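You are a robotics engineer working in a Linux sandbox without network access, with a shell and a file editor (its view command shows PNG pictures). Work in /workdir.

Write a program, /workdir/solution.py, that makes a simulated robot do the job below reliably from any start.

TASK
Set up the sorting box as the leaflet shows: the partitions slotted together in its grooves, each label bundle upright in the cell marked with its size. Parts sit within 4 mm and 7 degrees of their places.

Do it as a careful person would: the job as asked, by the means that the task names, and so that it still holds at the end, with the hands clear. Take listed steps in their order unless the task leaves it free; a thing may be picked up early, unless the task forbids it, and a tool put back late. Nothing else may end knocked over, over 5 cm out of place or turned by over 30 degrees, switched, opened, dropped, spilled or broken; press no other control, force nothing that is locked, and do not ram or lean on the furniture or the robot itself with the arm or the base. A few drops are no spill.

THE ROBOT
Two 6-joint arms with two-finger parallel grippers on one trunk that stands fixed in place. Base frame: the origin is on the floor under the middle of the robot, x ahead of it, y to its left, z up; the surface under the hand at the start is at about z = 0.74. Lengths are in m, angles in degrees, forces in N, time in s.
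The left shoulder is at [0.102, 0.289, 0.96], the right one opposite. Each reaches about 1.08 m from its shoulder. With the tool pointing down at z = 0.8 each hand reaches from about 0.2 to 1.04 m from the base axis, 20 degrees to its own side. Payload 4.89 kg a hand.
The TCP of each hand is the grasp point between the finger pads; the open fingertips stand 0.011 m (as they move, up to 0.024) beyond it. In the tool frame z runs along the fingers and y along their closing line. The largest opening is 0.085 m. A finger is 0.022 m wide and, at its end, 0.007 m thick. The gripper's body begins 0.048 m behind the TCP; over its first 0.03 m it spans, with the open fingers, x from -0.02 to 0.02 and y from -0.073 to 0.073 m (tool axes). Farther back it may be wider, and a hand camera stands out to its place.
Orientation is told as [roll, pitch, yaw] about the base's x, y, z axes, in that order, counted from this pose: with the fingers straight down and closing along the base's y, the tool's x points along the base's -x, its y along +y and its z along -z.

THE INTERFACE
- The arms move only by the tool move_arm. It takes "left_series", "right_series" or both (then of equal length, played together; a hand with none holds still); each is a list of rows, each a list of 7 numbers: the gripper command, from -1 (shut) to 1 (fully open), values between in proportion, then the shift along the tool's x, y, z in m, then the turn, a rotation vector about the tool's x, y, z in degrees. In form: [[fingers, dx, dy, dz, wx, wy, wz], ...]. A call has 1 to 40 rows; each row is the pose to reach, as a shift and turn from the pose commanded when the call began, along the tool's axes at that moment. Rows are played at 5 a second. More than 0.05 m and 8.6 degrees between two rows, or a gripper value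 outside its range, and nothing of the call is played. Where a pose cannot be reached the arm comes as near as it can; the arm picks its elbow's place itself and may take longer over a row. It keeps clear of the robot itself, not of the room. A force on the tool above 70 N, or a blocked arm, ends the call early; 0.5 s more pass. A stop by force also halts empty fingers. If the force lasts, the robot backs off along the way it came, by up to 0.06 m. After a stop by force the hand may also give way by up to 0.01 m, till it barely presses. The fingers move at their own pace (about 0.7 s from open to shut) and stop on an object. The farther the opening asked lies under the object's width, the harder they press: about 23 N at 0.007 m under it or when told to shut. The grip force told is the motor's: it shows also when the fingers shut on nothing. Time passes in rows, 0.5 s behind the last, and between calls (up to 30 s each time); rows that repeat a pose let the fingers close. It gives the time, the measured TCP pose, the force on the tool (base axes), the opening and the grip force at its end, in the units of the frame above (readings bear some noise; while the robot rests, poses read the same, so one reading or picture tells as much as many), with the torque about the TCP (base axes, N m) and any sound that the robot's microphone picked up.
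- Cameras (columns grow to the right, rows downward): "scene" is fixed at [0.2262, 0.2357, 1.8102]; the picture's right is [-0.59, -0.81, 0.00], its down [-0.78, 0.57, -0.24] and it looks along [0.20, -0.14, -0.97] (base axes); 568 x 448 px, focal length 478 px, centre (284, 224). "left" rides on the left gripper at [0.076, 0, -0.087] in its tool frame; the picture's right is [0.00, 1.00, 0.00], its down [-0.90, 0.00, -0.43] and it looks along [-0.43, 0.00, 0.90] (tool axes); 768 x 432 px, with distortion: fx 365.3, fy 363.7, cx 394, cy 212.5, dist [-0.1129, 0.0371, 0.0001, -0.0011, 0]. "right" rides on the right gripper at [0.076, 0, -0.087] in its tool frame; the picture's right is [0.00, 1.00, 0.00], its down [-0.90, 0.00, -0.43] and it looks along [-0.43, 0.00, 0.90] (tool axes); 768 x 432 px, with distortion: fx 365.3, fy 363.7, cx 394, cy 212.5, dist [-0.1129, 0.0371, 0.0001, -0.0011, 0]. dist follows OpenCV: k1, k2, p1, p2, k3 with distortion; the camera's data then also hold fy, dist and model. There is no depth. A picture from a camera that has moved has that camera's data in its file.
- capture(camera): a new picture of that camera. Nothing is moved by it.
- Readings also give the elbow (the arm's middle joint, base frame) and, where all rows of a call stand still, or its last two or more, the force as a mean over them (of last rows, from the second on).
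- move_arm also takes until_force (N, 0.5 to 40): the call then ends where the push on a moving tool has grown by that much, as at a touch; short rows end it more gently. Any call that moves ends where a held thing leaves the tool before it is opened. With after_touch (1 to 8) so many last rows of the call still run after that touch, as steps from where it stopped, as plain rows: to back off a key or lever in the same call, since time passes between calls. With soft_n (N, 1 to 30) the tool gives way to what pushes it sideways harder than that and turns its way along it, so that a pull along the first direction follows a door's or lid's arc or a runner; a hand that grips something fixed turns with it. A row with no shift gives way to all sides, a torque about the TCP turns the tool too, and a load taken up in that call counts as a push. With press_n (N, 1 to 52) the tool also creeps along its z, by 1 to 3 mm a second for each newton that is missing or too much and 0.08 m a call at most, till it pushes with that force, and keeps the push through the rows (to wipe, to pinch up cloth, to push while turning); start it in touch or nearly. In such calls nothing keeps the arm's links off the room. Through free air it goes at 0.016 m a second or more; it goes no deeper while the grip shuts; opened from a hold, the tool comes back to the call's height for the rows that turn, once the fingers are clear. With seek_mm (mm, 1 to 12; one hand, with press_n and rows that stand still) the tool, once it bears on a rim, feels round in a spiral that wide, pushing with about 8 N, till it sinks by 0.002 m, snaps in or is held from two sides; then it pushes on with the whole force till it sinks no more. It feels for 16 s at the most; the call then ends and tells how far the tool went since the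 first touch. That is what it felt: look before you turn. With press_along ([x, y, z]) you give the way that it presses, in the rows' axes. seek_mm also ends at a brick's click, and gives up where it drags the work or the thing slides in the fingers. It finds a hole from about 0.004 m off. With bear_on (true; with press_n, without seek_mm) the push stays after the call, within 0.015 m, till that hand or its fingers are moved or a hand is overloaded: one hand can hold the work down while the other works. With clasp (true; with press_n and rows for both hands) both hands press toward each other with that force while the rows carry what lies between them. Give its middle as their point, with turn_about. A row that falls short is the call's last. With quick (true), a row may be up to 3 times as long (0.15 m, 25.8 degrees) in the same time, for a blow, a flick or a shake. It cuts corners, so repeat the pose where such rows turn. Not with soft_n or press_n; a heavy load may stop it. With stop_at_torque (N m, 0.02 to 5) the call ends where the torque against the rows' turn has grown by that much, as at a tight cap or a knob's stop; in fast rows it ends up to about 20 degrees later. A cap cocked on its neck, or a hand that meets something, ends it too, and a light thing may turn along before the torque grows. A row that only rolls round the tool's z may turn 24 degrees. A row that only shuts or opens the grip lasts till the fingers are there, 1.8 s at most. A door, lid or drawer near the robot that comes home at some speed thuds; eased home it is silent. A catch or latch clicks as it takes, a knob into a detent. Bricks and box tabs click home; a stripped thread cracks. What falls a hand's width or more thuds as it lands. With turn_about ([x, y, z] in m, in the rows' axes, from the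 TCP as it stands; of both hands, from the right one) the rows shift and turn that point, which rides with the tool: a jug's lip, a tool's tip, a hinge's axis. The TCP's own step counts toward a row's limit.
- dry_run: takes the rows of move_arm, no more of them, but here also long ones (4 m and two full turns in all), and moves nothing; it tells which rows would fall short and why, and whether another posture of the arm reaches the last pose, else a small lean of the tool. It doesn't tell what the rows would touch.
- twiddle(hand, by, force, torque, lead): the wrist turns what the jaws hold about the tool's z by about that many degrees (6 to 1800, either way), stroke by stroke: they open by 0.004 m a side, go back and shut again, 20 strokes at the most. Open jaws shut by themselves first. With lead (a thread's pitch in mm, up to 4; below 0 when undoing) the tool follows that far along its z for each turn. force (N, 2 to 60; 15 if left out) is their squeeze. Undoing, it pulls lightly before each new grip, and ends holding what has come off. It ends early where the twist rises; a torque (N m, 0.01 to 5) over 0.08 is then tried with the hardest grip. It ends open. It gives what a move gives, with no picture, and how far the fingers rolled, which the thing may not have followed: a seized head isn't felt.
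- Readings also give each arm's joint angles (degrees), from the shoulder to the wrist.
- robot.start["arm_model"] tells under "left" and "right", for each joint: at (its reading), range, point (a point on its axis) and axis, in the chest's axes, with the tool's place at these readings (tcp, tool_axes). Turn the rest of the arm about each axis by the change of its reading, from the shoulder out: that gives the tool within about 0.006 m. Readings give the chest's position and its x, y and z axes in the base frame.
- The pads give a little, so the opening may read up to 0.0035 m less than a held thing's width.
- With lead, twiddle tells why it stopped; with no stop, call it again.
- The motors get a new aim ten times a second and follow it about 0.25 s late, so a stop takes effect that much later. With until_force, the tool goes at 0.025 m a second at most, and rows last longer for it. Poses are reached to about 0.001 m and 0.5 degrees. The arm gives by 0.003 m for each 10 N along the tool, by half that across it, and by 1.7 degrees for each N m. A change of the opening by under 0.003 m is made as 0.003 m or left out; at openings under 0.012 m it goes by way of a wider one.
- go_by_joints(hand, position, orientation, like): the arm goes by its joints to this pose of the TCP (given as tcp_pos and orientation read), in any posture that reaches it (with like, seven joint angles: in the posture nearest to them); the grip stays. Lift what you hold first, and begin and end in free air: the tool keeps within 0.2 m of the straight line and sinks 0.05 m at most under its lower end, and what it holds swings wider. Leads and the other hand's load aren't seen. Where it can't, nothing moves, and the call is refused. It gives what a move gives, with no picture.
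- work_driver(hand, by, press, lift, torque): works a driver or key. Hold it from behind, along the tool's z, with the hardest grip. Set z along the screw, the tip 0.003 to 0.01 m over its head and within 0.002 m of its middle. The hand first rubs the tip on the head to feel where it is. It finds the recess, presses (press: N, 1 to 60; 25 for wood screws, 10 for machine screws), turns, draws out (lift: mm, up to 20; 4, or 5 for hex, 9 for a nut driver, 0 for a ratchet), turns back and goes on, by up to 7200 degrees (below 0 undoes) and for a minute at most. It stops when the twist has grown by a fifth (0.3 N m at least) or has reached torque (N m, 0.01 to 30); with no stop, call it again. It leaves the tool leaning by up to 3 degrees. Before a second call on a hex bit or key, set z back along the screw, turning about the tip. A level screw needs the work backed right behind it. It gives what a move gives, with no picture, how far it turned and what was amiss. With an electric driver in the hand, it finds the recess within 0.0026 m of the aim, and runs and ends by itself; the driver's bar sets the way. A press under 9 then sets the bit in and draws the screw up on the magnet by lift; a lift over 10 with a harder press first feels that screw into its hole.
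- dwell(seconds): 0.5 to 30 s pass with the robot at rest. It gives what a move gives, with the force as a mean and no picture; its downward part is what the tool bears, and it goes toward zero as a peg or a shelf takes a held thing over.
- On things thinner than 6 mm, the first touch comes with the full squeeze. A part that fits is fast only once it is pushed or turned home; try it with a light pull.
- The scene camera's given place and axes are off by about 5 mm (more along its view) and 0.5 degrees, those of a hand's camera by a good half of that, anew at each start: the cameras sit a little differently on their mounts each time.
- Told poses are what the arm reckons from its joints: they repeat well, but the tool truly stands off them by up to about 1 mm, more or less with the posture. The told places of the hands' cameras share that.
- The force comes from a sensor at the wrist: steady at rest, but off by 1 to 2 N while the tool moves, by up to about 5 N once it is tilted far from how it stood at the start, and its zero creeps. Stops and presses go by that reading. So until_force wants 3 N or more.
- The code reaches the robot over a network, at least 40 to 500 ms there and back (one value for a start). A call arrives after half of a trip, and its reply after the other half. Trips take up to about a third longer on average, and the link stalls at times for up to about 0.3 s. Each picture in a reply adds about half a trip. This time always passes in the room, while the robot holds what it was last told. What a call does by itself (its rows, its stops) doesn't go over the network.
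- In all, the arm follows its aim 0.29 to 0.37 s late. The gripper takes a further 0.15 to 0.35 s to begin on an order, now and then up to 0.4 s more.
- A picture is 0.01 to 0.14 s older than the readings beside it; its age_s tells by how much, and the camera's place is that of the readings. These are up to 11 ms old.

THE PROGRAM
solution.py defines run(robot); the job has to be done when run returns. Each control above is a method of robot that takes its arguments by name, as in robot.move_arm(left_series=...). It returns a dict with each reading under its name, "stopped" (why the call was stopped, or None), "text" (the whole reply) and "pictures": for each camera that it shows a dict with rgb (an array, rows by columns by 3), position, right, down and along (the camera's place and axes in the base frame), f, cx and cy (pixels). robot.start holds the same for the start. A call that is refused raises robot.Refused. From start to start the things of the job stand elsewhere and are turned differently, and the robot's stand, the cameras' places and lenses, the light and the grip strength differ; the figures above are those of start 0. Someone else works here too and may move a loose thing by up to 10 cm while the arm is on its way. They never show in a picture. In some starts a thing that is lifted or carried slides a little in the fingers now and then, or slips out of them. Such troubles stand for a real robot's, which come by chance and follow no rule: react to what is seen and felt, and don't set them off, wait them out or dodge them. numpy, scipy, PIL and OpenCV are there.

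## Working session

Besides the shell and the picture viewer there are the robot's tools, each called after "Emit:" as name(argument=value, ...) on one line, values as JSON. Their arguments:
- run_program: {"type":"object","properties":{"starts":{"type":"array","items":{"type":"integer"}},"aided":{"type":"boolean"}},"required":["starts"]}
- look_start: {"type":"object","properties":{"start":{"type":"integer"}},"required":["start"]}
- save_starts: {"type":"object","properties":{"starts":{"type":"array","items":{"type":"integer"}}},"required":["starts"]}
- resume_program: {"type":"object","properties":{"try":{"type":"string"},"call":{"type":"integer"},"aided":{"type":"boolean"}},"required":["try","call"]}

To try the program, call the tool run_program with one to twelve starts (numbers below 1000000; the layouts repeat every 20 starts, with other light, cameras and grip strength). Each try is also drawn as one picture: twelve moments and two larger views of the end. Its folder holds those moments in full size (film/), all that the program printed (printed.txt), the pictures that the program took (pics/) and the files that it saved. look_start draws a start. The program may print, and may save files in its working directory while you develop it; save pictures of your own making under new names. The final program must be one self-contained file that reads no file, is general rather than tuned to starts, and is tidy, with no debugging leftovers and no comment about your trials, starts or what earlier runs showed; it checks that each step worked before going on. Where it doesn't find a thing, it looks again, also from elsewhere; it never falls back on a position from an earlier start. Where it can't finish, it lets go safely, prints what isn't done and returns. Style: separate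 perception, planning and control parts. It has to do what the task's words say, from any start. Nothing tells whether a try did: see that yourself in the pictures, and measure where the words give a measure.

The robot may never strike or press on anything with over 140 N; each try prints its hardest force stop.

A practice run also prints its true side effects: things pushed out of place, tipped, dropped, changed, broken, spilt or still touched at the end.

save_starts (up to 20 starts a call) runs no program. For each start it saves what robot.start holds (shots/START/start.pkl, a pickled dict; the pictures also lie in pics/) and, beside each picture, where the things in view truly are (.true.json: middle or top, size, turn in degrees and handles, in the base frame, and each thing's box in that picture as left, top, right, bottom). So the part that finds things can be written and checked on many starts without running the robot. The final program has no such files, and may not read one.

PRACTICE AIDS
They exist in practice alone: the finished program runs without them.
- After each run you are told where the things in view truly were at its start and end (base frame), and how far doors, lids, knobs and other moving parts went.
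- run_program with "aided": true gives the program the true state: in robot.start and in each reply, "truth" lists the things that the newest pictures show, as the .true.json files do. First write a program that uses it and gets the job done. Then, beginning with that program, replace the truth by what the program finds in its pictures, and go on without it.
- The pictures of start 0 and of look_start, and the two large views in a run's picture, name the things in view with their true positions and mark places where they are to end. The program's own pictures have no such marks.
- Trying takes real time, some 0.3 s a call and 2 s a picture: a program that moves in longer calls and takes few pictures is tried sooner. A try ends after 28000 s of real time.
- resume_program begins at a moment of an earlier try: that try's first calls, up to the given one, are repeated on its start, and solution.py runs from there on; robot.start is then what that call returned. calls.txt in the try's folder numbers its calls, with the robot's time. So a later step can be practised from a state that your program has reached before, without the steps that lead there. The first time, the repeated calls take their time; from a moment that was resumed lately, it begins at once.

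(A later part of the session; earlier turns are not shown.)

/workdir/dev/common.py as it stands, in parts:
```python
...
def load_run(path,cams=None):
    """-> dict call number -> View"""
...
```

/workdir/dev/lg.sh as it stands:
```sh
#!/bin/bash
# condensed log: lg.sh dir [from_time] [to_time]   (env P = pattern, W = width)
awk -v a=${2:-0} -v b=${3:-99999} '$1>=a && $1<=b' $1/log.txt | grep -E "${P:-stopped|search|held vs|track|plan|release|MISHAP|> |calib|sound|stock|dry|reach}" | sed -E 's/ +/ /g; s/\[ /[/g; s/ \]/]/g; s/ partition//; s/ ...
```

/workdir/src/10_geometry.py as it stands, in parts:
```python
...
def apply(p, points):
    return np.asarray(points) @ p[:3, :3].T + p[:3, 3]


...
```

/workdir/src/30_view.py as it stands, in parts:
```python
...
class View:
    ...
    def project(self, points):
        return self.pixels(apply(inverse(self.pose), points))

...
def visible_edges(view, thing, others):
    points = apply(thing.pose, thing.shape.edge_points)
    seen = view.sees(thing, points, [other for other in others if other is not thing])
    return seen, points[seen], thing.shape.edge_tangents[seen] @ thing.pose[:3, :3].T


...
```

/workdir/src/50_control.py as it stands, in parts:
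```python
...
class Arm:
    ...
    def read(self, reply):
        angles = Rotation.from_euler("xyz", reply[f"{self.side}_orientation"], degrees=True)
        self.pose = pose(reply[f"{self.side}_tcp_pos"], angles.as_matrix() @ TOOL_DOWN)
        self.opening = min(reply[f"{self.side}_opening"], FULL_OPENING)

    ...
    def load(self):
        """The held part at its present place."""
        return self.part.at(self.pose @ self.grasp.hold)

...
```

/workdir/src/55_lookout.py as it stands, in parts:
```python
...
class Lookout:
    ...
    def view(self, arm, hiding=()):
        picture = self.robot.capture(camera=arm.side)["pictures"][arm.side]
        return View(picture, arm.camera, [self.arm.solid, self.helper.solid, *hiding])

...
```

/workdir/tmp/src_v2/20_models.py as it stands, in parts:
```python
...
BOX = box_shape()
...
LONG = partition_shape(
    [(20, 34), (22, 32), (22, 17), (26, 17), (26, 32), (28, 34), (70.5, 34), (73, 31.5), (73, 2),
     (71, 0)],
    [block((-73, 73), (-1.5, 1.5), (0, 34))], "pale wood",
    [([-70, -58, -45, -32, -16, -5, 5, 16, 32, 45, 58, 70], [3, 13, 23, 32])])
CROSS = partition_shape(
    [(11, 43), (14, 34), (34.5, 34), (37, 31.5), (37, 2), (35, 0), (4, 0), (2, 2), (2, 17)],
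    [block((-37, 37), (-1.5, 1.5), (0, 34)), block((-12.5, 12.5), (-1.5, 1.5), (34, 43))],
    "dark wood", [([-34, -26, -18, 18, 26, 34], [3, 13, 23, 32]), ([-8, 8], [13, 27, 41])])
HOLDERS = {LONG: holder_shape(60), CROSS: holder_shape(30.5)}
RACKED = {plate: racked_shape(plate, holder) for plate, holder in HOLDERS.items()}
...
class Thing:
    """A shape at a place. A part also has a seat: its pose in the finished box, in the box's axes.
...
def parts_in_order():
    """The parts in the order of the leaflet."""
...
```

Emit:
run_program(starts=[44,48,57,43])

```text
start 44: the program ran to its end; ended at 1045 s after 475 calls; force stops 0; side effects: none; picture: runs/015_start44/film.png
truly, at the start (base frame, m): long partition middle [0.505, 0.168, 0.766], turned -90.0 degrees; cross partition middle [0.43, 0.168, 0.77], turned -90.0 degrees; cross partition middle [0.355, 0.168, 0.77], turned -90.0 degrees; label bundle middle [0.545, 0.032, 0.773], turned 156.0 degrees; label bundle middle [0.558, -0.157, 0.773], turned 108.0 degrees; label bundle middle [0.502, -0.223, 0.773], turned 72.0 degrees; label bundle middle [0.416, -0.124, 0.773], turned 89.0 degrees; label bundle middle [0.234, -0.21, 0.755], turned -69.0 degrees; label bundle middle [0.316, -0.003, 0.773], turned 59.0 degrees; folded teal t-shirt middle [0.435, 0.386, 0.77], turned -89.0 degrees; red t-shirt middle [0.585, -0.378, 0.767], its own corners (two of the hem, then the upper outer ends) [[0.674, -0.358, 0.746], [0.604, -0.299, 0.759], [0.53, -0.29, 0.755], [0.62, -0.479, 0.745]], the middle of its top edge [0.478, -0.345, 0.758], 24% lying open; folded teal t-shirt middle [0.441, 0.391, 0.75], turned -91.0 degrees; sorting box leaflet middle [0.711, 0.041, 0.873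], turned -94.0 degrees; shirt tray middle [0.47, -0.385, 0.76], turned -90.0 degrees; yellow t-shirt middle [0.36, -0.377, 0.766], its own corners (two of the hem, then the upper outer ends) [[0.416, -0.332, 0.76], [0.413, -0.364, 0.745], [0.357, -0.349, 0.745], [0.414, -0.481, 0.745]], the middle of its top edge [0.326, -0.393, 0.748], 23% lying open; sorting box middle [0.43, 0.005, 0.772], turned -90.0 degrees
truly, at the end (base frame, m): cross partition middle [0.429, -0.018, 0.782], turned 0.0 degrees; cross partition middle [0.429, 0.03, 0.782], turned 0.0 degrees; label bundle middle [0.448, 0.053, 0.785], turned -90.0 degrees; label bundle middle [0.448, 0.005, 0.785], turned -90.0 degrees; label bundle middle [0.448, -0.043, 0.785], turned -90.0 degrees; label bundle middle [0.411, 0.053, 0.785], turned -89.0 degrees; label bundle middle [0.411, 0.005, 0.785], turned -91.0 degrees; label bundle middle [0.411, -0.041, 0.785], turned -88.0 degrees
Trying again: the box is not where it was.
Trying again: the box is not where it was.
Trying again: there is no room to take the bundle XXXL.
All parts are in their places.
calls 475 pics 133 cpu 116

start 48: the program ran to its end; ended at 931 s after 447 calls; force stops 0; side effects: none; picture: runs/015_start48/film.png
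truly, at the start (base frame, m): long partition middle [0.505, 0.118, 0.766], turned -90.0 degrees; cross partition middle [0.43, 0.118, 0.77], turned -90.0 degrees; cross partition middle [0.355, 0.118, 0.77], turned -90.0 degrees; label bundle middle [0.42, -0.2, 0.773], turned 107.0 degrees; label bundle middle [0.558, -0.194, 0.773], turned -83.0 degrees; label bundle middle [0.327, -0.118, 0.773], turned 151.0 degrees; label bundle middle [0.489, -0.258, 0.773], turned 121.0 degrees; label bundle middle [0.321, -0.031, 0.773], turned -156.0 degrees; label bundle middle [0.265, -0.268, 0.769], turned 172.0 degrees; red t-shirt middle [0.585, -0.428, 0.767], its own corners (two of the hem, then the upper outer ends) [[0.674, -0.408, 0.746], [0.604, -0.349, 0.759], [0.53, -0.34, 0.755], [0.62, -0.529, 0.745]], the middle of its top edge [0.478, -0.395, 0.758], 24% lying open; shirt tray middle [0.47, -0.435, 0.76], turned -90.0 degrees; yellow t-shirt middle [0.36, -0.427, 0.766], its own corners (two of the hem, then the upper outer ends) [[0.416, -0.382, 0.76], [0.413, -0.414, 0.745], [0.357, -0.399, 0.745], [0.414, -0.531, 0.745]], the middle of its top edge [0.326, -0.443, 0.748], 23% lying open; sorting box leaflet middle [0.716, -0.071, 0.873], turned -83.0 degrees; sorting box middle [0.43, -0.045, 0.772], turned -90.0 degrees; folded teal t-shirt middle [0.435, 0.336, 0.77], turned -89.0 degrees; sorting board middle [0.425, -0.04, 0.749], turned -90.0 degrees
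truly, at the end (base frame, m): long partition middle [0.419, -0.046, 0.778], turned -96.0 degrees; cross partition middle [0.421, -0.022, 0.782], turned -6.0 degrees; cross partition middle [0.417, -0.07, 0.782], turned 174.0 degrees; label bundle middle [0.441, 0.0, 0.785], turned -96.0 degrees; label bundle middle [0.436, -0.048, 0.785], turned -96.0 degrees; label bundle middle [0.432, -0.095, 0.785], turned -95.0 degrees; label bundle middle [0.406, 0.003, 0.785], turned -94.0 degrees; label bundle middle [0.401, -0.044, 0.785], turned -95.0 degrees; label bundle middle [0.396, -0.092, 0.785], turned -96.0 degrees
Trying again: the right cross partition does not go in.
Trying again: the right cross partition has slipped out of the fingers.
All parts are in their places.
calls 447 pics 115 cpu 71

start 57: the program ran to its end; ended at 929 s after 377 calls; force stops 0; side effects: none; picture: runs/015_start57/film.png
truly, at the start (base frame, m): long partition middle [0.555, 0.168, 0.766], turned -90.0 degrees; cross partition middle [0.48, 0.168, 0.77], turned -90.0 degrees; cross partition middle [0.405, 0.168, 0.77], turned -90.0 degrees; label bundle middle [0.484, -0.204, 0.773], turned -19.0 degrees; label bundle middle [0.424, -0.206, 0.773], turned -110.0 degrees; label bundle middle [0.593, 0.029, 0.773], turned 59.0 degrees; label bundle middle [0.353, 0.069, 0.773], turned 148.0 degrees; label bundle middle [0.298, -0.188, 0.755], turned 117.0 degrees; label bundle middle [0.449, -0.144, 0.773], turned 31.0 degrees; sorting box leaflet middle [0.771, 0.012, 0.873], turned -102.0 degrees; folded teal t-shirt middle [0.485, 0.386, 0.77], turned -89.0 degrees; folded teal t-shirt middle [0.491, 0.391, 0.75], turned -91.0 degrees;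 yellow t-shirt middle [0.41, -0.377, 0.766], its own corners (two of the hem, then the upper outer ends) [[0.466, -0.332, 0.76], [0.463, -0.364, 0.745], [0.407, -0.349, 0.745], [0.464, -0.481, 0.745]], the middle of its top edge [0.376, -0.393, 0.748], 23% lying open; red t-shirt middle [0.635, -0.378, 0.767], its own corners (two of the hem, then the upper outer ends) [[0.724, -0.358, 0.746], [0.654, -0.299, 0.759], [0.58, -0.29, 0.755], [0.67, -0.479, 0.745]], the middle of its top edge [0.528, -0.345, 0.758], 24% lying open; shirt tray middle [0.52, -0.385, 0.76], turned -90.0 degrees; sorting box middle [0.48, 0.005, 0.772], turned -90.0 degrees
truly, at the end (base frame, m): long partition middle [0.478, 0.006, 0.778], turned -90.0 degrees; cross partition middle [0.478, -0.018, 0.782], turned 1.0 degrees; cross partition middle [0.477, 0.03, 0.782], turned 0.0 degrees; label bundle middle [0.496, 0.056, 0.785], turned -89.0 degrees; label bundle middle [0.495, 0.006, 0.785], turned -89.0 degrees; label bundle middle [0.496, -0.042, 0.785], turned -90.0 degrees; label bundle middle [0.46, 0.053, 0.785], turned -88.0 degrees; label bundle middle [0.459, 0.006, 0.785], turned -90.0 degrees; label bundle middle [0.46, -0.042, 0.785], turned -90.0 degrees
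Trying again: the fingers have missed the bundle M.
All parts are in their places.
calls 377 pics 99 cpu 68

start 43: the program ran to its end; ended at 734 s after 357 calls; force stops 0; side effects: none; picture: runs/015_start43/film.png
truly, at the start (base frame, m): long partition middle [0.505, 0.068, 0.766], turned -90.0 degrees; cross partition middle [0.43, 0.068, 0.77], turned -90.0 degrees; cross partition middle [0.355, 0.068, 0.77], turned -90.0 degrees; label bundle middle [0.515, -0.047, 0.773], turned 48.0 degrees; label bundle middle [0.247, -0.139, 0.755], turned -126.0 degrees; label bundle middle [0.435, -0.225, 0.773], turned -92.0 degrees; label bundle middle [0.539, -0.179, 0.773], turned 115.0 degrees; label bundle middle [0.458, -0.329, 0.773], turned -176.0 degrees; label bundle middle [0.286, -0.031, 0.773], turned 97.0 degrees; folded teal t-shirt middle [0.435, 0.286, 0.77], turned -89.0 degrees; folded teal t-shirt middle [0.441, 0.291, 0.75], turned -91.0 degrees; sorting box middle [0.43, -0.095, 0.772], turned -90.0 degrees; sorting box leaflet middle [0.742, -0.111, 0.873], turned -96.0 degrees; sorting board middle [0.425, -0.09, 0.749], turned -90.0 degrees; red t-shirt middle [0.585, -0.478, 0.767], its own corners (two of the hem, then the upper outer ends) [[0.674, -0.458, 0.746], [0.604, -0.399, 0.759], [0.53, -0.39, 0.755], [0.62, -0.579, 0.745]], the middle of its top edge [0.478, -0.445, 0.758], 24% lying open; shirt tray middle [0.47, -0.485, 0.76], turned -90.0 degrees
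truly, at the end (base frame, m): long partition middle [0.428, -0.095, 0.778], turned -90.0 degrees; cross partition middle [0.429, -0.071, 0.782], turned 0.0 degrees; cross partition middle [0.428, -0.119, 0.782], turned 0.0 degrees; label bundle middle [0.447, -0.045, 0.785], turned -90.0 degrees; label bundle middle [0.447, -0.095, 0.785], turned -90.0 degrees; label bundle middle [0.447, -0.144, 0.785], turned -90.0 degrees; label bundle middle [0.411, -0.046, 0.785], turned -90.0 degrees; label bundle middle [0.41, -0.095, 0.785], turned -90.0 degrees; label bundle middle [0.411, -0.143, 0.785], turned -90.0 degrees
All parts are in their places.
calls 357 pics 93 cpu 57
```

```bash
cd /workdir; grep -n MISHAP runs/015_start4[48]/log.txt runs/015_start57/log.txt; t=$(grep MISHAP runs/015_start48/log.txt | head -1 | awk '{print $1}'); P='.' W=190 dev/lg.sh runs/015_start48 $(echo "$t-110"|bc) $(echo "$t+5"|bc) | grep -v capture | head -90
```

```text
runs/015_start44/log.txt:315: 442.7 MISHAP the box is not where it was
runs/015_start44/log.txt:355: 501.6 MISHAP the box is not where it was
runs/015_start44/log.txt:660: 966.6 MISHAP there is no room to take the bundle XXXL
runs/015_start48/log.txt:195: 274.3 MISHAP the right cross partition does not go in
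runs/015_start48/log.txt:202: 292.4 MISHAP the right cross partition has slipped out of the fingers
runs/015_start57/log.txt:235: 387.3 MISHAP the fingers have missed the bundle M
 4.0 #1 r rows 16 at [250.3 -800.4 1199.9] off [-0.5 0.1 0.1] [0. 0.2 -0.2] op 85.0 F [-0.6 -0.4 -0.3] j7 -22 
 6.3 #2 l rows 7 at [502.5 -0.7 1138.4] off [-0.6 -0.7 0.4] [0.1 -0. 0.] op 85.0 F [0.8 0.4 0.1] j7 24 
 6.3 search box q1.08 [427.6 -49.5 751.4] [0. -0.1 -89.9]
 6.3 follow box q1.08 [0.2 -0.2 0.] [0. -0. -0.]
 9.8 #4 l rows 8 at [459.8 -180. 1018.2] off [-0.1 -0.4 -0.3] [-0. 0.1 -0.] op 85.0 F [1. 0. 0.5] j7 37 
 12.2 #6 l rows 6 at [353.5 -99.2 992.2] off [-0. 0.4 -0.2] [0.2 -0.1 0.] op 85.0 F [0. -0.1 0.4] j7 48 
 15.2 #8 l rows 9 at [459.8 80.7 1018.3] off [-0.1 0.3 -0.3] [-0.1 0. -0.1] op 85.0 F [0.7 -0.3 0.9] j7 20 
 19.9 #10 l rows 17 at [427.1 74. 992.4] off [-0.4 -0.4 -0.4] [-0.2 0. -0.1] op 85.0 F [0.1 -0.1 -0.2] j7 -62 
 22.3 #12 l rows 6 at [427.2 -49.3 891.9] off [0.3 -0.3 0.1] [0. 0.1 -0.1] op 85.0 F [0.4 0.2 -0.2] j7 -51 
 26.5 #14 l rows 15 at [427.2 -49.3 891.7] off [0.3 0.3 0.3] [-0.2 0.2 -0.1] op 85.0 F [0.2 1. 0.4] j7 39 
 30.7 #16 l rows 15 at [427.2 -49.1 891.6] off [-0.5 0.3 0.4] [-0.1 -0. 0.3] op 85.0 F [0.7 0.3 0.] j7 129 
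 33.7 #18 l rows 9 at [427. -174. 992.] off [0.4 0.5 0.] [-0. -0. -0.2] op 85.0 F [0. 0.4 0.5] j7 137 
 33.7 calibrate True fix [2.7 1.5 3.4] [0.1 0.1 0.1] box [428.4 -45.4 749.3] [-0. 0. -90.] (np.float64(0.9522656520235213), 5782)
 33.7 search S q0.99 [418.5 -200.6 773.] [0.1 -0. 106.5]
 33.7 search M q1.02 [556.7 -194.6 772.8] [-0.3 -0.1 97.3]
 33.7 search L q1.04 [325.2 -118.7 773.1] [-0.4 0. -29.5]
 33.7 search XL q0.96 [487.6 -258.8 772.8] [-0.1 0.2 121.]
 33.7 search XXL q0.98 [319.2 -31.4 773.3] [0. 0.2 24.]
 33.7 search XXXL q1.05 [263.7 -268.9 768.7] [-1.6 -16.4 -7.5]
 33.7 search long q0.97 [503.4 118.1 749.5] [0.1 0. 90.1]
 33.7 search left cross q0.99 [428.3 118.1 749.7] [-0.2 0.3 90.]
 33.7 search right cross q0.96 [353.1 117.9 750.1] [0. 0.2 90.1]
 33.7 stock dbg1 missing []
 59.6 #21 l rows 21 at [428.2 -56.4 898.5] off [0.2 -0.1 -0.3] [0. -0.2 0.2] op 85.0 F [0.6 0.3 0.5] j7 -35 
 61.3 #22 l rows 4 at [428.4 -45.3 889.1] off [0.1 -0. 0.2] [0.1 -0.2 0.1] op 85.0 F [-0.7 0.3 -0.1] j7 -52 
 66.7 #24 r rows 21 at [478.4 -367.8 998.8] off [0. -0.3 -0.2] [0.1 0.1 -0.1] op 85.0 F [-0.6 -0.7 -1.1] j7 -102 
 69.3 #25 r rows 9 at [554.5 -223.5 931.3] off [0.4 -0.4 0.1] [0.2 -0. -0.1] op 85.0 F [-1.1 -1.1 -1.3] j7 -136 
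 69.3 follow box q1.07 [-0.8 -0. -0.] [-0. -0. 0.]
 69.3 calibrate True fix [1.5 2.4 -3.4] [0.2 0.2 -0.1] box [428.4 -44.6 749.3] [-0. 0. -90.] (np.float64(0.8835978835978836), 567)
 69.3 > install long
 69.3 > look_at long
 75.2 #27 r rows 21 at [326.5 -656.2 1133.8] off [-0.4 -0.1 -1.] [-0. -0.2 0.1] op 85.0 F [-0.9 -0.9 0.] j7 -49 
 77.9 #28 r rows 9 at [250.5 -800.6 1200.2] off [-0.8 0.1 -0.2] [0. -0. -0.2] op 85.0 F [-0.5 0.5 0.1] j7 -22 
 81.8 #30 l rows 14 at [503.8 117.6 888.9] off [-0.4 -0.4 0.4] [0.2 0.1 -0.] op 85.0 F [0.3 0.6 0.3] j7 10 
 85.9 #32 l rows 14 at [503.6 117.9 889.6] off [-0.1 0.2 -0.3] [-0.1 0. -0.] op 85.0 F [0.3 0.3 0.3] j7 -70 
 85.9 follow long q1.08 [-0.1 0.2 -0.3] [0.2 0. -0.]
 85.9 track long True seated False [162.5 -74.9 -12.1] [0.2 -0. 0.] dbg2
 85.9 plan left long ('grasp', '[0. 0. 44.4] [180. 0. 0.]', 3, 23, 'cost 1.0', False)
 85.9 > pick left long
 89.0 #35 l rows 5 at [503.6 117.7 833.9] off [-0.2 0. -0.3] [-0.2 -0. -0.1] op 23.1 F [0.2 0.8 0.6] j7 -70 
 90.6 #36 l rows 4 feel at [503.7 117.8 829.3] off [-0.1 0.1 -0.8] [-0.2 -0. -0.1] op 23.1 F [-0.5 0.9 1.] j7 -70 
 93.7 #37 l rows 11 feel at [503.9 117.7 793.8] off [-0.2 0.5 -0.3] [-0.2 -0. -0.1] op 23.1 F [0.1 0.5 0.8] j7 -70 
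 96.2 #38 l rows 5 at [504.1 117.7 793.8] off [-0.2 0.6 -0.2] [-0.2 -0. 0.] op 2.8 F [1.2 0.6 0.4] j7 -70 
 98.4 #39 l rows 7 at [502.8 117.8 813.4] off [-0. -0.8 0.2] [-0.1 -0. -0.1] op 2.8 F [0.4 0.1 -0.5] j7 -70 
 100.5 #40 l rows 6 at [503.3 117.8 889.6] off [-0. -0.2 -0.3] [0.2 -0. -0.1] op 2.8 F [0.5 0.5 0.2] j7 -70 
 100.5 > insert
 103.0 #41 l rows 8 at [428.1 -43.8 865.5] off [-0.2 -0.3 0.1] [0.2 0.1 -0.2] op 2.8 F [0.4 1. 0.8] j7 -52 
 108.0 #42 r rows 21 at [478.9 -367.3 998.8] off [-0. -0.8 -0.4] [-0. 0.2 -0.1] op 85.0 F [-1. -1.4 -0.8] j7 -102 
 110.7 #43 r rows 9 at [554.1 -223.6 931.2] off [0.8 0.4 -0.1] [-0.1 -0.1 -0.] op 85.0 F [-0.9 -1.6 -1.5] j7 -136 
 112.7 #44 l rows 6 feel at [428.1 -43.6 853.5] off [-0. -0.3 0.1] [0.2 0.1 -0.2] op 2.8 F [0.4 0.5 0.3] j7 -52 
 112.7 follow box q0.85 [-0. -0.3 -0.] [0. 0. 0.1]
 112.7 follow long q0.91 [0.3 1. 0.] [-0.1 0.3 0.2]
 112.7 held vs seat True [-0.8 1. 48.] [0. 3.3 0.2] dbg3
 118.2 #47 l rows 17 feel at [429.1 -44. 832.3] off [0.1 0. 0.3] [0. -0.1 0.3] op 2.8 F [0.6 0.2 0.6] j7 -52 
 118.2 follow box q0.79 [-0.9 -0.1 0.] [0. 0. -0.2]
 118.2 follow long q0.98 [0.1 0.3 -0.1] [0.1 0.1 0.]
 118.2 held vs seat True [0.5 0.1 26.6] [0.1 0.1 -0.1] dbg4
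 118.2 release height 0.0
 123.0 #50 l rows 12 feel at [429.4 -44.2 805.7] off [0.4 0.3 -1.] [-0. -0.2 0.1] op 2.8 F [0.1 1.2 3.1] j7 -52 
 125.2 #51 l rows 5 at [429.2 -44.4 804.7] off [0.2 0.1 0.1] [-0. -0.2 0.1] op 12.9 F [0.2 0.3 0.8] j7 -52 
 127.3 #52 l rows 6 at [429.3 -45.2 839.4] off [-0.5 0.1 0.4] [-0. -0.2 0.] op 12.9 F [0.1 0.6 -0.3] j7 -52 
 129.6 #53 l rows 7 at [429.3 -44.9 860.1] off [-0.1 0.1 -0.3] [-0. -0.1 0.] op 12.9 F [-0.1 -0.3 -0.1] j7 -52 
 131.2 #54 l rows 4 at [429.1 -44.9 889.1] off [-0.1 -0.1 0.2] [-0. -0.1 0.] op 12.9 F [0.5 0.4 0.3] j7 -52 
 131.2 follow box q0.86 [0.1 0.1 0.] [0. 0. -0.1]
 131.2 follow long q0.85 [0.5 -0. 0.1] [0.3 -0. -0.2]
 131.2 track long True seated True [0.5 -0. 0.1] [0.3 -0. -0.2] dbg5
 131.2 > install left cross
 131.2 > look_at left cross
 137.5 #57 r rows 21 at [326.1 -656.2 1133.1] off [-0.2 -0.4 -0.3] [-0. -0.1 0.1] op 85.0 F [-0.7 -0.5 -1.] j7 -49 
 140.2 #58 r rows 9 at [250.3 -800. 1200.9] off [-0.1 0.3 -0.9] [-0. 0.2 0.1] op 85.0 F [-0.5 0.1 0.5] j7 -22 
 144.9 #60 l rows 14 at [428.3 117.9 889.6] off [-0. -0.3 -0.3] [-0.1 0.1 0.2] op 85.0 F [-0.1 0.2 0.] j7 13 
 148.5 #62 l rows 12 at [428.2 117.8 889.5] off [-0.4 -0.1 -0.2] [0. -0.1 0.] op 85.0 F [0.6 -0.2 0.6] j7 -67 
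 148.5 follow left cross q1.04 [-0.8 0.6 -0.4] [-0.3 -0. -0.]
 148.5 track left cross True seated False [0.3 -137.4 -12.] [0.1 0.5 -89.9] dbg6
 148.5 plan left left cross ('grasp', '[0. 0. 59.4] [180. 0. 0.]', 3, 23, 'cost 0.1', False)
 148.5 > pick left left cross
 151.3 #65 l rows 5 at [427. 117.9 843.7] off [0. -0.4 -0.1] [-0.1 0.3 0.] op 22.7 F [-0.1 0.7 0.] j7 -67 
 154.3 #66 l rows 11 feel at [427.7 117.7 808.8] off [0. 0.2 -0.1] [-0.1 0.3 0.] op 22.7 F [0.1 0.5 1.] j7 -67 
 156.8 #67 l rows 5 at [427.8 117.8 808.9] off [0.1 0.3 -0.2] [-0.1 -0.2 0.] op 3.2 F [0.3 0.3 1.1] j7 -67 
 159.1 #68 l rows 7 at [427.8 117.9 828.7] off [0.2 0.2 0.] [-0.1 -0.2 0.] op 3.2 F [-0.4 0.5 -0.1] j7 -67 
 161.1 #69 l rows 6 at [427.8 117.8 889.4] off [0.1 0.2 -0.1] [-0.1 -0.2 0.] op 3.2 F [0. 0.7 -0.1] j7 -67 
 161.1 > insert
 165.0 #70 l rows 15 at [423. -19.6 880.1] off [-0.3 0.4 0.2] [0. 0.1 0.2] op 2.8 F [-0.2 0.7 0.4] j7 38 
 170.0 #71 r rows 21 at [477.4 -366.6 999.1] off [-0.1 0.3 -0.3] [0. 0.3 0.1] op 85.0 F [-0.4 -1.9 -0.9] j7 -102 
 172.7 #72 r rows 9 at [553.6 -222.3 931.1] off [0.5 -0.1 0.3] [-0.1 -0. 0.1] op 85.0 F [-1.2 -0.4 -1.4] j7 -136 
 174.8 #73 l rows 6 feel at [423. -19.7 867.9] off [-0.2 0.3 0.4] [0. 0.1 0.2] op 2.8 F [-0.2 0.6 0.1] j7 38 
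 174.8 follow box q0.80 [0.4 -0.4 -0.] [-0. -0. -0.]
 174.8 follow left cross q0.89 [1.1 0.2 0.7] [-0. 0.1 -0.]
 174.8 held vs seat True [-0.5 -0.4 48.2] [-0. 6.3 -0.2] dbg7
 180.8 #76 l rows 18 feel at [427.3 -20.1 846.9] off [0.4 0. 0.] [-0. -0.2 -0.3] op 2.8 F [1. 0.1 0.1] j7 37 bash: bc: command not found
bash: bc: command not found
```

```bash
cd /workdir && P='.' W=175 dev/lg.sh runs/015_start48 225 420 | grep -vE "capture| r rows" | sed -E 's/ off \[[^]]*\] \[[^]]*\]//' | head -80
```

```text
 225.8 #99 l rows 17 at [422. -67.6 880.4] op 2.8 F [0.2 0.8 0.7] j7 43 
 235.8 #102 l rows 7 feel at [421.9 -67.5 868.6] op 2.8 F [0.1 0.6 0.6] j7 43 
 235.8 follow box q0.83 [-0. -0.2 -0.] [-0. -0. 0.]
 235.8 follow right cross q0.88 [0.1 0.2 0.7] [-0. 0.6 -0.]
 235.8 held vs seat True [-1.6 0. 49.] [-0. 6.8 0.1] dbg11
 240.8 #105 l rows 18 feel at [421.5 -68.1 852.1] op 2.8 F [2.1 1.5 1.9] j7 42 STOP14 force on the tool changed by as muc
 242.9 #106 l rows 6 at [421. -67. 867.8] op 2.8 F [-0.1 0.7 0.3] j7 42 
 244.6 #107 l rows 4 feel at [421.5 -67. 867.6] op 2.8 F [-0.1 0.6 -0.1] j7 43 
 244.6 follow box q0.82 [0.4 -2.3 -0.] [-0. -0. -1.5]
 244.6 follow right cross q0.94 [-0. -0. -0.4] [0. 0.3 -0.1]
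 244.6 held vs seat True [-2.7 -0.9 47.5] [-0.1 5.7 1.6] dbg12
 249.7 #110 l rows 18 feel at [419.7 -67.7 852.7] op 2.8 F [0.1 0.6 -0.1] j7 41 STOP15 force on the tool changed by as muc
 251.8 #111 l rows 6 at [419.2 -67.9 868.] op 2.8 F [0.4 0.9 0.2] j7 41 
 253.4 #112 l rows 4 feel at [419.3 -68. 867.9] op 2.8 F [0.1 0.1 0.3] j7 42 
 253.4 follow box q0.81 [0.7 -1.9 -0.] [-0. -0. -1.3]
 253.4 follow right cross q0.95 [-0.3 0.1 0.5] [0. 0.2 -0.]
 253.4 held vs seat True [-3.7 -0.4 48.4] [-0.1 6.5 1.4] dbg13
 258.6 #115 l rows 18 feel at [416.2 -68.9 852.2] op 3.2 F [0.3 0.9 1.9] j7 39 STOP15 force on the tool changed by as muc
 260.7 #116 l rows 6 at [416.2 -68.1 866.] op 2.8 F [0.2 1.1 0.] j7 39 
 262.6 #117 l rows 5 feel at [417.5 -67.4 866.9] op 2.8 F [-0.4 0.7 -0.1] j7 40 
 262.6 follow box q0.83 [0.6 -2.8 0.] [-0. 0. -2.]
 262.6 follow right cross q0.90 [-0.5 0.1 -0.3] [0. 0.8 -0.]
 262.6 held vs seat True [-4.9 -1.2 47.1] [0. 6.3 2.2] dbg14
 265.9 #120 l rows 4 feel at [413.8 -67.8 867.5] op 2.8 F [0.3 0.7 0.1] j7 38 
 265.9 follow box q0.82 [0.3 -0. -0.] [-0. -0. 0.]
 265.9 follow right cross q0.86 [0.1 0.2 -0.] [-0. 0.1 0.]
 265.9 held vs seat True [-0.4 -0.4 47.6] [-0. 5.8 0.2] dbg15
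 270.6 #123 l rows 17 feel at [412.4 -68.6 852.2] op 2.8 F [0.8 1. 0.9] j7 38 STOP13 force on the tool changed by as muc
 272.7 #124 l rows 6 at [412.6 -67.6 867.7] op 2.8 F [0.1 1. 0.2] j7 38 
 274.3 #125 l rows 4 feel at [414.5 -67.8 867.3] op 2.8 F [0.1 0.7 0.5] j7 38 
 274.3 follow box q0.78 [0.9 -3.1 0.] [0. 0. -2.1]
 274.3 follow right cross q0.87 [-0.3 -0.1 0.3] [0.1 0.3 -0.1]
 274.3 held vs seat True [-4.9 -1.3 47.8] [0.1 5.8 2.2] dbg16
 274.3 MISHAP the right cross does not go in
 274.3 > recover
 280.7 #130 l rows 7 at [414.2 -67.5 886.9] op 2.8 F [0.4 0.8 -0.3] j7 38 
 280.7 > survey
 292.4 #133 l rows 14 at [504.3 -0.1 1138.] op 0.0 F [1.2 0.3 -0.1] j7 24 STOP14 held thing left the tool; the comma heard: thud
 292.4 MISHAP the right cross has slipped out of the fingers
 292.4 > recover
 294.9 > look_at right cross
 299.2 #137 l rows 16 at [488.5 -0.3 890.1] op 85.0 F [0.9 0.5 0.3] j7 -48 
 303.0 #139 l rows 13 at [488.7 -0.3 889.4] op 85.0 F [0.8 1.2 0.3] j7 32 
 303.0 follow right cross q-0.13 [16.1 10. -2.] [-2.4 3.9 8.6]
 303.0 track right cross False seated False [-58.5 -75.8 2.5] [1.2 -22.9 6.4] dbg17
 306.9 #141 l rows 11 at [488.8 -0.3 889.5] op 85.0 F [0.3 0.4 0.3] j7 97 
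 312.3 #143 l rows 21 at [488.5 -0.1 889.5] op 85.0 F [0.5 0.9 0.3] j7 -66 
 315.2 #144 l rows 10 at [488.4 -0.2 889.5] op 85.0 F [1.3 1.7 0.2] j7 -128 
 319.0 #146 l rows 13 at [489.1 -0.2 889.7] op 85.0 F [0.4 0.6 -0.2] j7 -48 
 322.8 #148 l rows 13 at [489.1 -0.2 889.2] op 85.0 F [0.5 0.6 0.1] j7 32 
 322.8 follow box q0.86 [0.2 0.1 -0.] [-0. -0. -0.1]
 322.8 search_fallen right cross q0.82 [525.2 96.6 775.5] [89.7 -109.8 42.8] dbg18
 322.8 > look_at right cross
 332.8 #151 l rows 15 at [523.6 81.1 889.3] op 85.0 F [0.3 1.1 0.4] j7 -67 
 336.4 #153 l rows 12 at [523.7 81.1 889.4] op 85.0 F [0.2 0.3 0.3] j7 13 
 336.4 follow right cross q0.75 [0.4 -0.2 3.6] [-0.7 1. 1.]
 336.4 track right cross False seated False [-92.4 -177.4 14.3] [-103.8 -94.7 -39.6] dbg19
 340.2 #155 l rows 11 at [523.7 81.2 889.4] op 85.0 F [0.8 1.3 0.1] j7 78 
 345.7 #157 l rows 21 at [523.7 81.1 889.] op 85.0 F [1. 0.9 0.3] j7 -85 
 348.6 #158 l rows 10 at [523.6 81. 889.1] op 85.0 F [0.5 0.8 0.] j7 -147 
 352.6 #160 l rows 14 at [523.8 81.2 889.3] op 85.0 F [0.4 0.4 0.] j7 -67 
 356.4 #162 l rows 13 at [523.8 81.3 889.6] op 85.0 F [0.8 0.8 0.1] j7 13 
 356.4 follow box q0.78 [0.4 -0.3 -0.] [-0. -0. 0.]
 356.4 search_fallen right cross q1.05 [547.7 84.1 750.6] [-59.8 -58.3 73.9] dbg20
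 356.4 plan left right cross None
 367.9 #164 l rows 21 at [248.3 800.2 1199.7] op 85.0 F [1.1 0.4 0.2] j7 -22 
 369.1 #165 l rows 2 at [248.5 799.9 1199.6] op 85.0 F [0.7 0.9 -0.1] j7 -22 
 369.1 plan right right cross ('grasp', '[-17. 0. 14.8] [69.3 69.3 69.3]', 74, 85, 'cost 0.0', False)
 369.1 > pick right right cross
 390.4 > hand_over
 400.3 #175 l rows 21 at [424.6 184.3 1108.9] op 85.0 F [0.4 1.4 -0.1] j7 -73 
 402.2 #176 l rows 5 at [449.9 96.9 1096.3] op 85.0 F [-0.2 1.9 0.4] j7 -76 
 406.1 #178 l rows 13 at [449.8 97.2 1096.] op 85.0 F [-0.1 1.7 -0.4] j7 4 
 406.1 follow right cross q0.97 [-0.7 -5.6 -2.1] [-2.9 -0.9 0.7]
 406.1 track right cross True seated False [30. 52.2 225.3] [-47.9 -3.2 7.2] dbg21
 408.5 #180 l rows 4 at [447.3 49. 1049.7] op 23.1 F [0.1 2.3 0.6] j7 14 
 411.6 #181 l rows 11 feel at [448.5 22.9 1026.3] op 23.1 F [0.6 1.9 0.1] j7 19 
 414.1 #182 l rows 5 at [448.5 22.9 1026.1] op 3.2 F [-0.1 2. 0.5] j7 19 
```

```bash
cd /workdir && grep -nE "capture|held vs|follow" runs/015_start48/log.txt | awk '$2>=170 && $2<=280' | cut -c1-110 | head -20; cat > dev/crop.py <<'EOF'
# crop.py RUN index_of_fit... : big crops round a held/tracked thing with its fit drawn
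exec(open('/workdir/dev/common.py').read())
def shapes():
    d={p.name:p.shape for p in parts_in_order()}; d['box']=BOX; return d
def load_fits(run_):
    V,ns,cams=load_run(run_); F=pickle.load(open(run_+'/fits.pkl','rb')); S=shapes()
    def build(f):
        views=[]
        for n,p,h,g in f['views']:
            v=V[n]; v.pose=p; v.hands=h; v.camera.gains=g; views.append(v)
        others=[Thing(n,S.get(n) or HOLDERS[LONG if l else CROSS],p) for n,l,p in f['others']]
        shape=S[f['name']]; shape=RACKED[shape] if f['racked'] else shape
        return views,Thing(f['name'],shape,f['pose']),Thing(f['name'],shape,f['found']),others
    return F,build
def crop(view,things,centre,half=(60,45),scale=7,marks=True):
    c=np.round(view.project(centre)).astype(int); x0,y0=c-half
    M=np.float32([[scale,0,-(x0-0.5)*scale-0.5],[0,scale,-(y0-0.5)*scale-0.5]])
    im=cv2.warpAffine(np.clip(view.image*1.15,0,255).astype(np.uint8)[:,:,::-1].copy(),M,(2*half[0]*scale,2*half[1]*scale),flags=cv2.INTER_CUBIC)
    for t in things if marks else []:
        _,p,_=visible_edges(view,t,things)
        for u in view.project(p): cv2.circle(im,tuple(np.round((M@np.r_[u,1])*16).astype(int)),24,(255,0,255) if t.shape is BOX else (255,255,0),-1,cv2.LINE_AA,4)
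    return im[::-1,::-1].copy()
if __name__=='__main__':
    F,build=load_fits(sys.argv[1]); rows=[]
    for t in map(float,sys.argv[3:]):
        f=[f for f in F if abs(f['t']-t)<0.06 and f['name']!='box'][-1]
        views,_,found,others=build(f)
        rows.append(np.hstack([crop(v,[found]+others,apply(found.pose,np.zeros(3)),(80,60),5) for v in views[:2]]))
    cv2.imwrite(sys.argv[2],np.vstack(rows))
EOF
python dev/crop.py runs/015_start48 tmp/v.png 174.8 235.8
```

```text
108: 174.8      #74 capture left
109: 174.8      #75 capture right
110: 174.8    follow box q0.80 [ 0.4 -0.4 -0. ] [-0. -0. -0.]
111: 174.8    follow left cross partition q0.89 [1.1 0.2 0.7] [-0.   0.1 -0. ]
112: 174.8   held vs seat True [-0.5 -0.4 48.2] [-0.   6.3 -0.2] dbg7
114: 180.8      #77 capture left
115: 180.8      #78 capture right
116: 180.8    follow box q0.76 [-0.3 -1.1  0. ] [ 0.  -0.   0.8]
117: 180.8    follow left cross partition q0.77 [ 0.1  0.  -0.4] [-0.  -0.9 -0. ]
118: 180.8   held vs seat True [-0.   0.5 26.6] [-0.1 -0.7 -0.6] dbg8
125: 193.4      #84 capture left
126: 193.4      #85 capture right
127: 193.4    follow box q0.81 [ 0.1 -0.1  0. ] [-0. -0. -0.]
128: 193.4    follow left cross partition q0.69 [-0.1 -0.  -0.3] [0.2 0.8 0.1]
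135: 204.9      #90 capture left
137: 208.8      #92 capture left
138: 208.8    follow right cross partition q1.03 [-0.4  0.2 -0.4] [-0.5  0.  -0. ]
152: 235.8      #103 capture left
153: 235.8      #104 capture right
154: 235.8    follow box q0.83 [-0.  -0.2 -0. ] [-0. -0.  0.]
```

View /workdir/tmp/v.png

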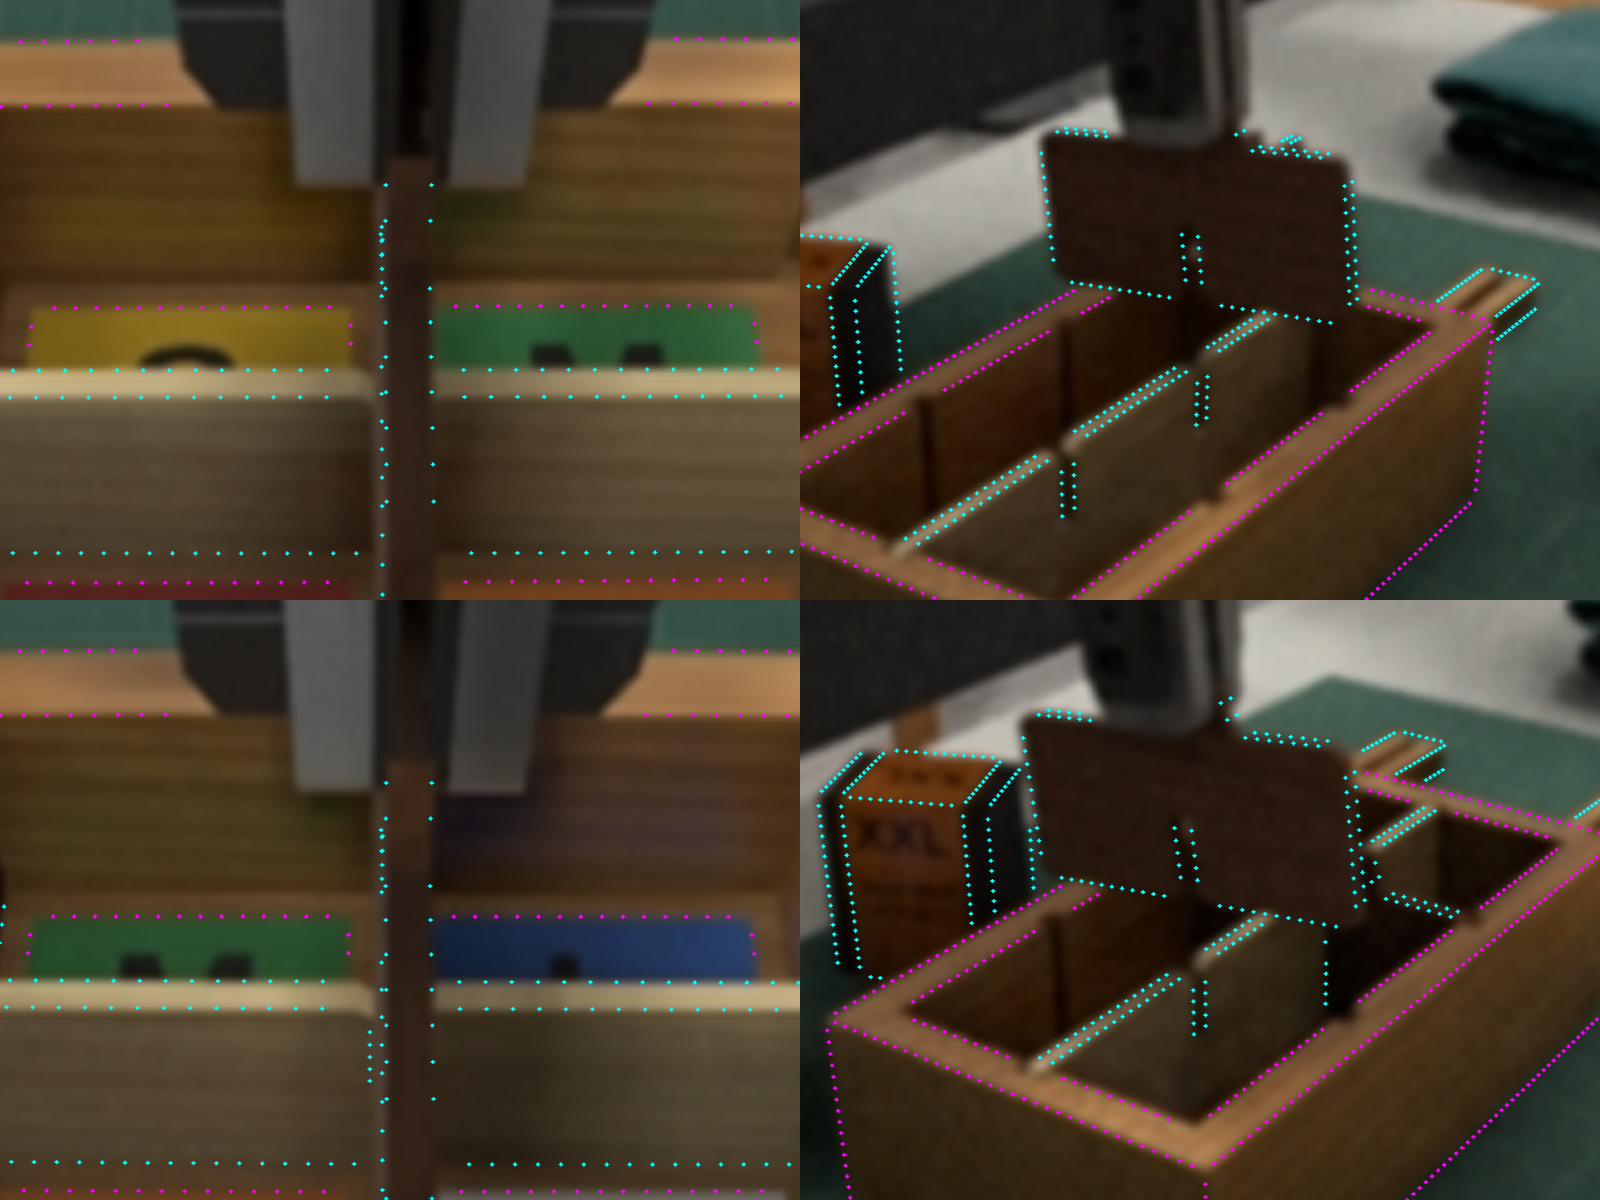

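```bash
cd /workdir && P='follow|MISHAP|> |plan|dry|search' W=175 dev/lg.sh runs/015_start44 400 560 | head -50; P='follow|MISHAP|> |plan|dry|search' W=230 dev/lg.sh runs/015_start44 920 1045 | head -40; grep -h "follow box" runs/015_*/log.txt | awk '{print $4}' | sort | uniq -c | head -12 | tr '\n' ' '
```

```text
 411.7 follow L q0.98 [-1.2 -0.8 3.6] [-0.8 -0.6 -0.2]
 411.7 plan left L ('grasp', '[-14. 0. 34.7] [180. -0. 0.]', 30, 50, 'cost 6.0', False)
 411.7 > pick left L
 425.2 > insert
 442.7 follow box q0.59 [-0.7 -0.2 0.] [-0. 0. -0.1]
 442.7 MISHAP the box is not where it was
 442.7 > recover
 448.2 > survey
 462.4 search box q0.83 [428.8 7.5 748.3] [0.1 -0.1 -90.1]
 462.4 follow box q0.88 [-0. -0.1 0.] [0. -0. -0.]
 482.7 follow box q0.80 [0.4 0.6 0.] [-0. -0. -0.2]
 482.7 follow long q0.94 [-0.4 0.1 0.7] [-0.6 0.6 0.2]
 482.7 follow left cross q0.81 [0.2 -0.1 0.7] [-0.2 -1.7 0.8]
 482.7 follow right cross q0.76 [-0.8 -0.1 1.] [-0.2 1.7 -1.2]
 482.7 follow S q0.61 [3. 0.2 0.4] [0.1 1.4 1.]
 482.7 follow M q0.77 [4.4 0.7 0.8] [-0.3 -2.4 -0.9]
 482.7 follow XL q0.97 [-0.4 0.3 0.3] [0.2 -0. -0.6]
 482.7 follow XXL q0.63 [0.4 0.1 0.4] [0.1 0.1 0.]
 482.7 follow XXXL q0.99 [-0.5 -0.3 0.1] [-0.2 0.1 0.1]
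 482.7 > insert
 501.6 follow box q0.58 [-1.1 -0.3 -0.] [-0. -0. -0.1]
 501.6 MISHAP the box is not where it was
 501.6 > recover
 506.9 > survey
 521.1 search box q0.87 [429.1 7.4 747.8] [0.3 -0. -90.1]
 521.1 follow box q0.87 [0.1 -0.1 0.] [0. 0. 0.]
 540.7 follow box q0.81 [0.2 0.4 0.] [-0. -0. -0.2]
 540.7 follow long q0.93 [0.9 0. 0.] [-0. 0.6 0.]
 540.7 follow left cross q0.85 [0.2 0.2 0.1] [-0.2 0.3 -0.6]
 540.7 follow right cross q0.82 [-0.4 -0.4 0.4] [-0.6 0.1 -0.8]
 540.7 follow S q0.64 [0.2 -0.1 0.] [0.1 -0.5 -0.3]
 540.7 follow M q0.77 [-0.4 0.1 0.] [0.1 1. -0.1]
 540.7 follow XL q0.97 [-0.2 -0.1 -0.1] [-0. 0.2 -0.2]
 540.7 follow XXL q0.64 [0.1 0.1 -0.1] [0. -0.1 -0.1]
 540.7 follow XXXL q0.97 [-0. -0. -0.2] [0.1 -0.1 0.]
 540.7 > put_aside left
 540.7 > set_down left
 920.6 follow box q0.63 [0. 0.3 -0.] [-0. 0. -0.1]
 920.6 follow XXXL q0.74 [0.1 0. 0.1] [-0. 0.2 -0.]
 931.0 follow box q0.83 [-0.5 -0.3 -0.] [-0. 0. 0.2]
 931.0 follow XXXL q0.86 [-3.6 0.4 -0.6] [-0.6 1.7 2.6]
 931.0 > look_at XXXL
 948.4 follow XXXL q0.94 [1.7 1.6 2.8] [1.9 -1.4 -0.5]
 948.4 plan left XXXL None
 966.6 plan right XXXL None
 966.6 MISHAP there is no room to take the XXXL
 966.6 > recover
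 977.7 > survey
 985.0 search box q0.84 [428.8 7.4 749.3] [-0. -0. -90.2]
 985.0 follow box q1.02 [-0.2 0. 0.] [0. 0. 0.]
1005.7 follow box q0.89 [0.2 0.4 0.] [-0. 0. -0.1]
1005.7 follow long q0.23 [-0.5 2.4 -6.7] [6.2 -6.7 -1.6]
1005.7 follow left cross q0.55 [0.7 1.4 0.3] [2. -1.8 -0.2]
1005.7 follow right cross q0.59 [1.1 0.1 -0.7] [0.6 4.4 0.3]
1005.7 follow S q0.73 [-0.4 0.9 0.1] [-0.1 0.5 0.5]
1005.7 follow M q0.91 [-0.2 1.2 0.1] [1.6 0.4 1.]
1005.7 follow L q0.86 [-0.5 0.5 -0.2] [1.3 0.4 -0.2]
1005.7 follow XL q0.77 [3.4 0. -0.] [0.4 1.4 0.7]
1005.7 follow XXL q0.73 [2.1 0.6 -0.3] [1.7 1.5 -0.2]
1005.7 follow XXXL q0.97 [-0.7 -1.1 -2.4] [-0.6 -0.2 -0.2]
1005.7 > inspect
1032.4 follow box q0.63 [1.4 0.6 0.] [0. 0. -0.2]
1032.4 follow long q0.25 [0. 0.6 -0.] [-0.6 0.1 1.3]
1032.4 follow left cross q0.75 [-0.1 0.2 -0.6] [0.2 -0.4 0.1]
1032.4 follow right cross q0.65 [-3.5 2.4 2.7] [4.7 4.4 1.]
1032.4 follow S q0.83 [-0.1 0.1 0.5] [-0.1 0.2 0.1]
1032.4 follow M q0.83 [-1.5 -0.1 1.3] [0.2 3.1 0.6]
1032.4 follow L q0.83 [-1.7 0. 1.8] [1. 2.6 1.]
1032.4 follow XL q0.74 [-0.1 -0.1 0.2] [-0.3 0.3 -0.3]
1032.4 follow XXL q0.76 [0.1 -0.5 0.] [-1.1 -0.2 0.1]
1032.4 follow XXXL q0.95 [-0.3 -0.6 0.2] [-1.1 0.6 -0.1]
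1032.4 > finish
      1 q0.58       1 q0.59       1 q0.60       4 q0.63       2 q0.64       1 q0.66       1 q0.67       4 q0.68       3 q0.69       3 q0.70       2 q0.71       4 q0.72 
```

```bash
cd /workdir && cat > dev/crop2.py <<'EOF'
# crop2.py RUN out name@t ... : crops of all views of a fit
__name__='x'
exec(open('/workdir/dev/crop.py').read())
F,build=load_fits(sys.argv[1]); ims=[]
half=tuple(map(int,os.environ.get('HALF','100,75').split(','))); sc=int(os.environ.get('SC',3))
for a in sys.argv[3:]:
    name,t=a.split('@'); f=[f for f in F if abs(f['t']-float(t))<0.06 and (f['name']==name or f['name'].endswith(' '+name) or f['name'].startswith(name+' '))][-1]
    views,_,found,others=build(f)
    ims+=[crop(v,[found]+([o for o in others] if os.environ.get('ALL') else []),found.middle,half,sc,not os.environ.get('BARE')) for v in views]
n=int(os.environ.get('COLS',2))
while len(ims)%n: ims.append(ims[0]*0)
cv2.imwrite(sys.argv[2],np.vstack([np.hstack(ims[i:i+n]) for i in range(0,len(ims),n)]))
EOF
HALF=220,130 SC=2 python dev/crop2.py runs/015_start44 tmp/v.png box@442.7 box@931.0
```

```text
(no output)
```

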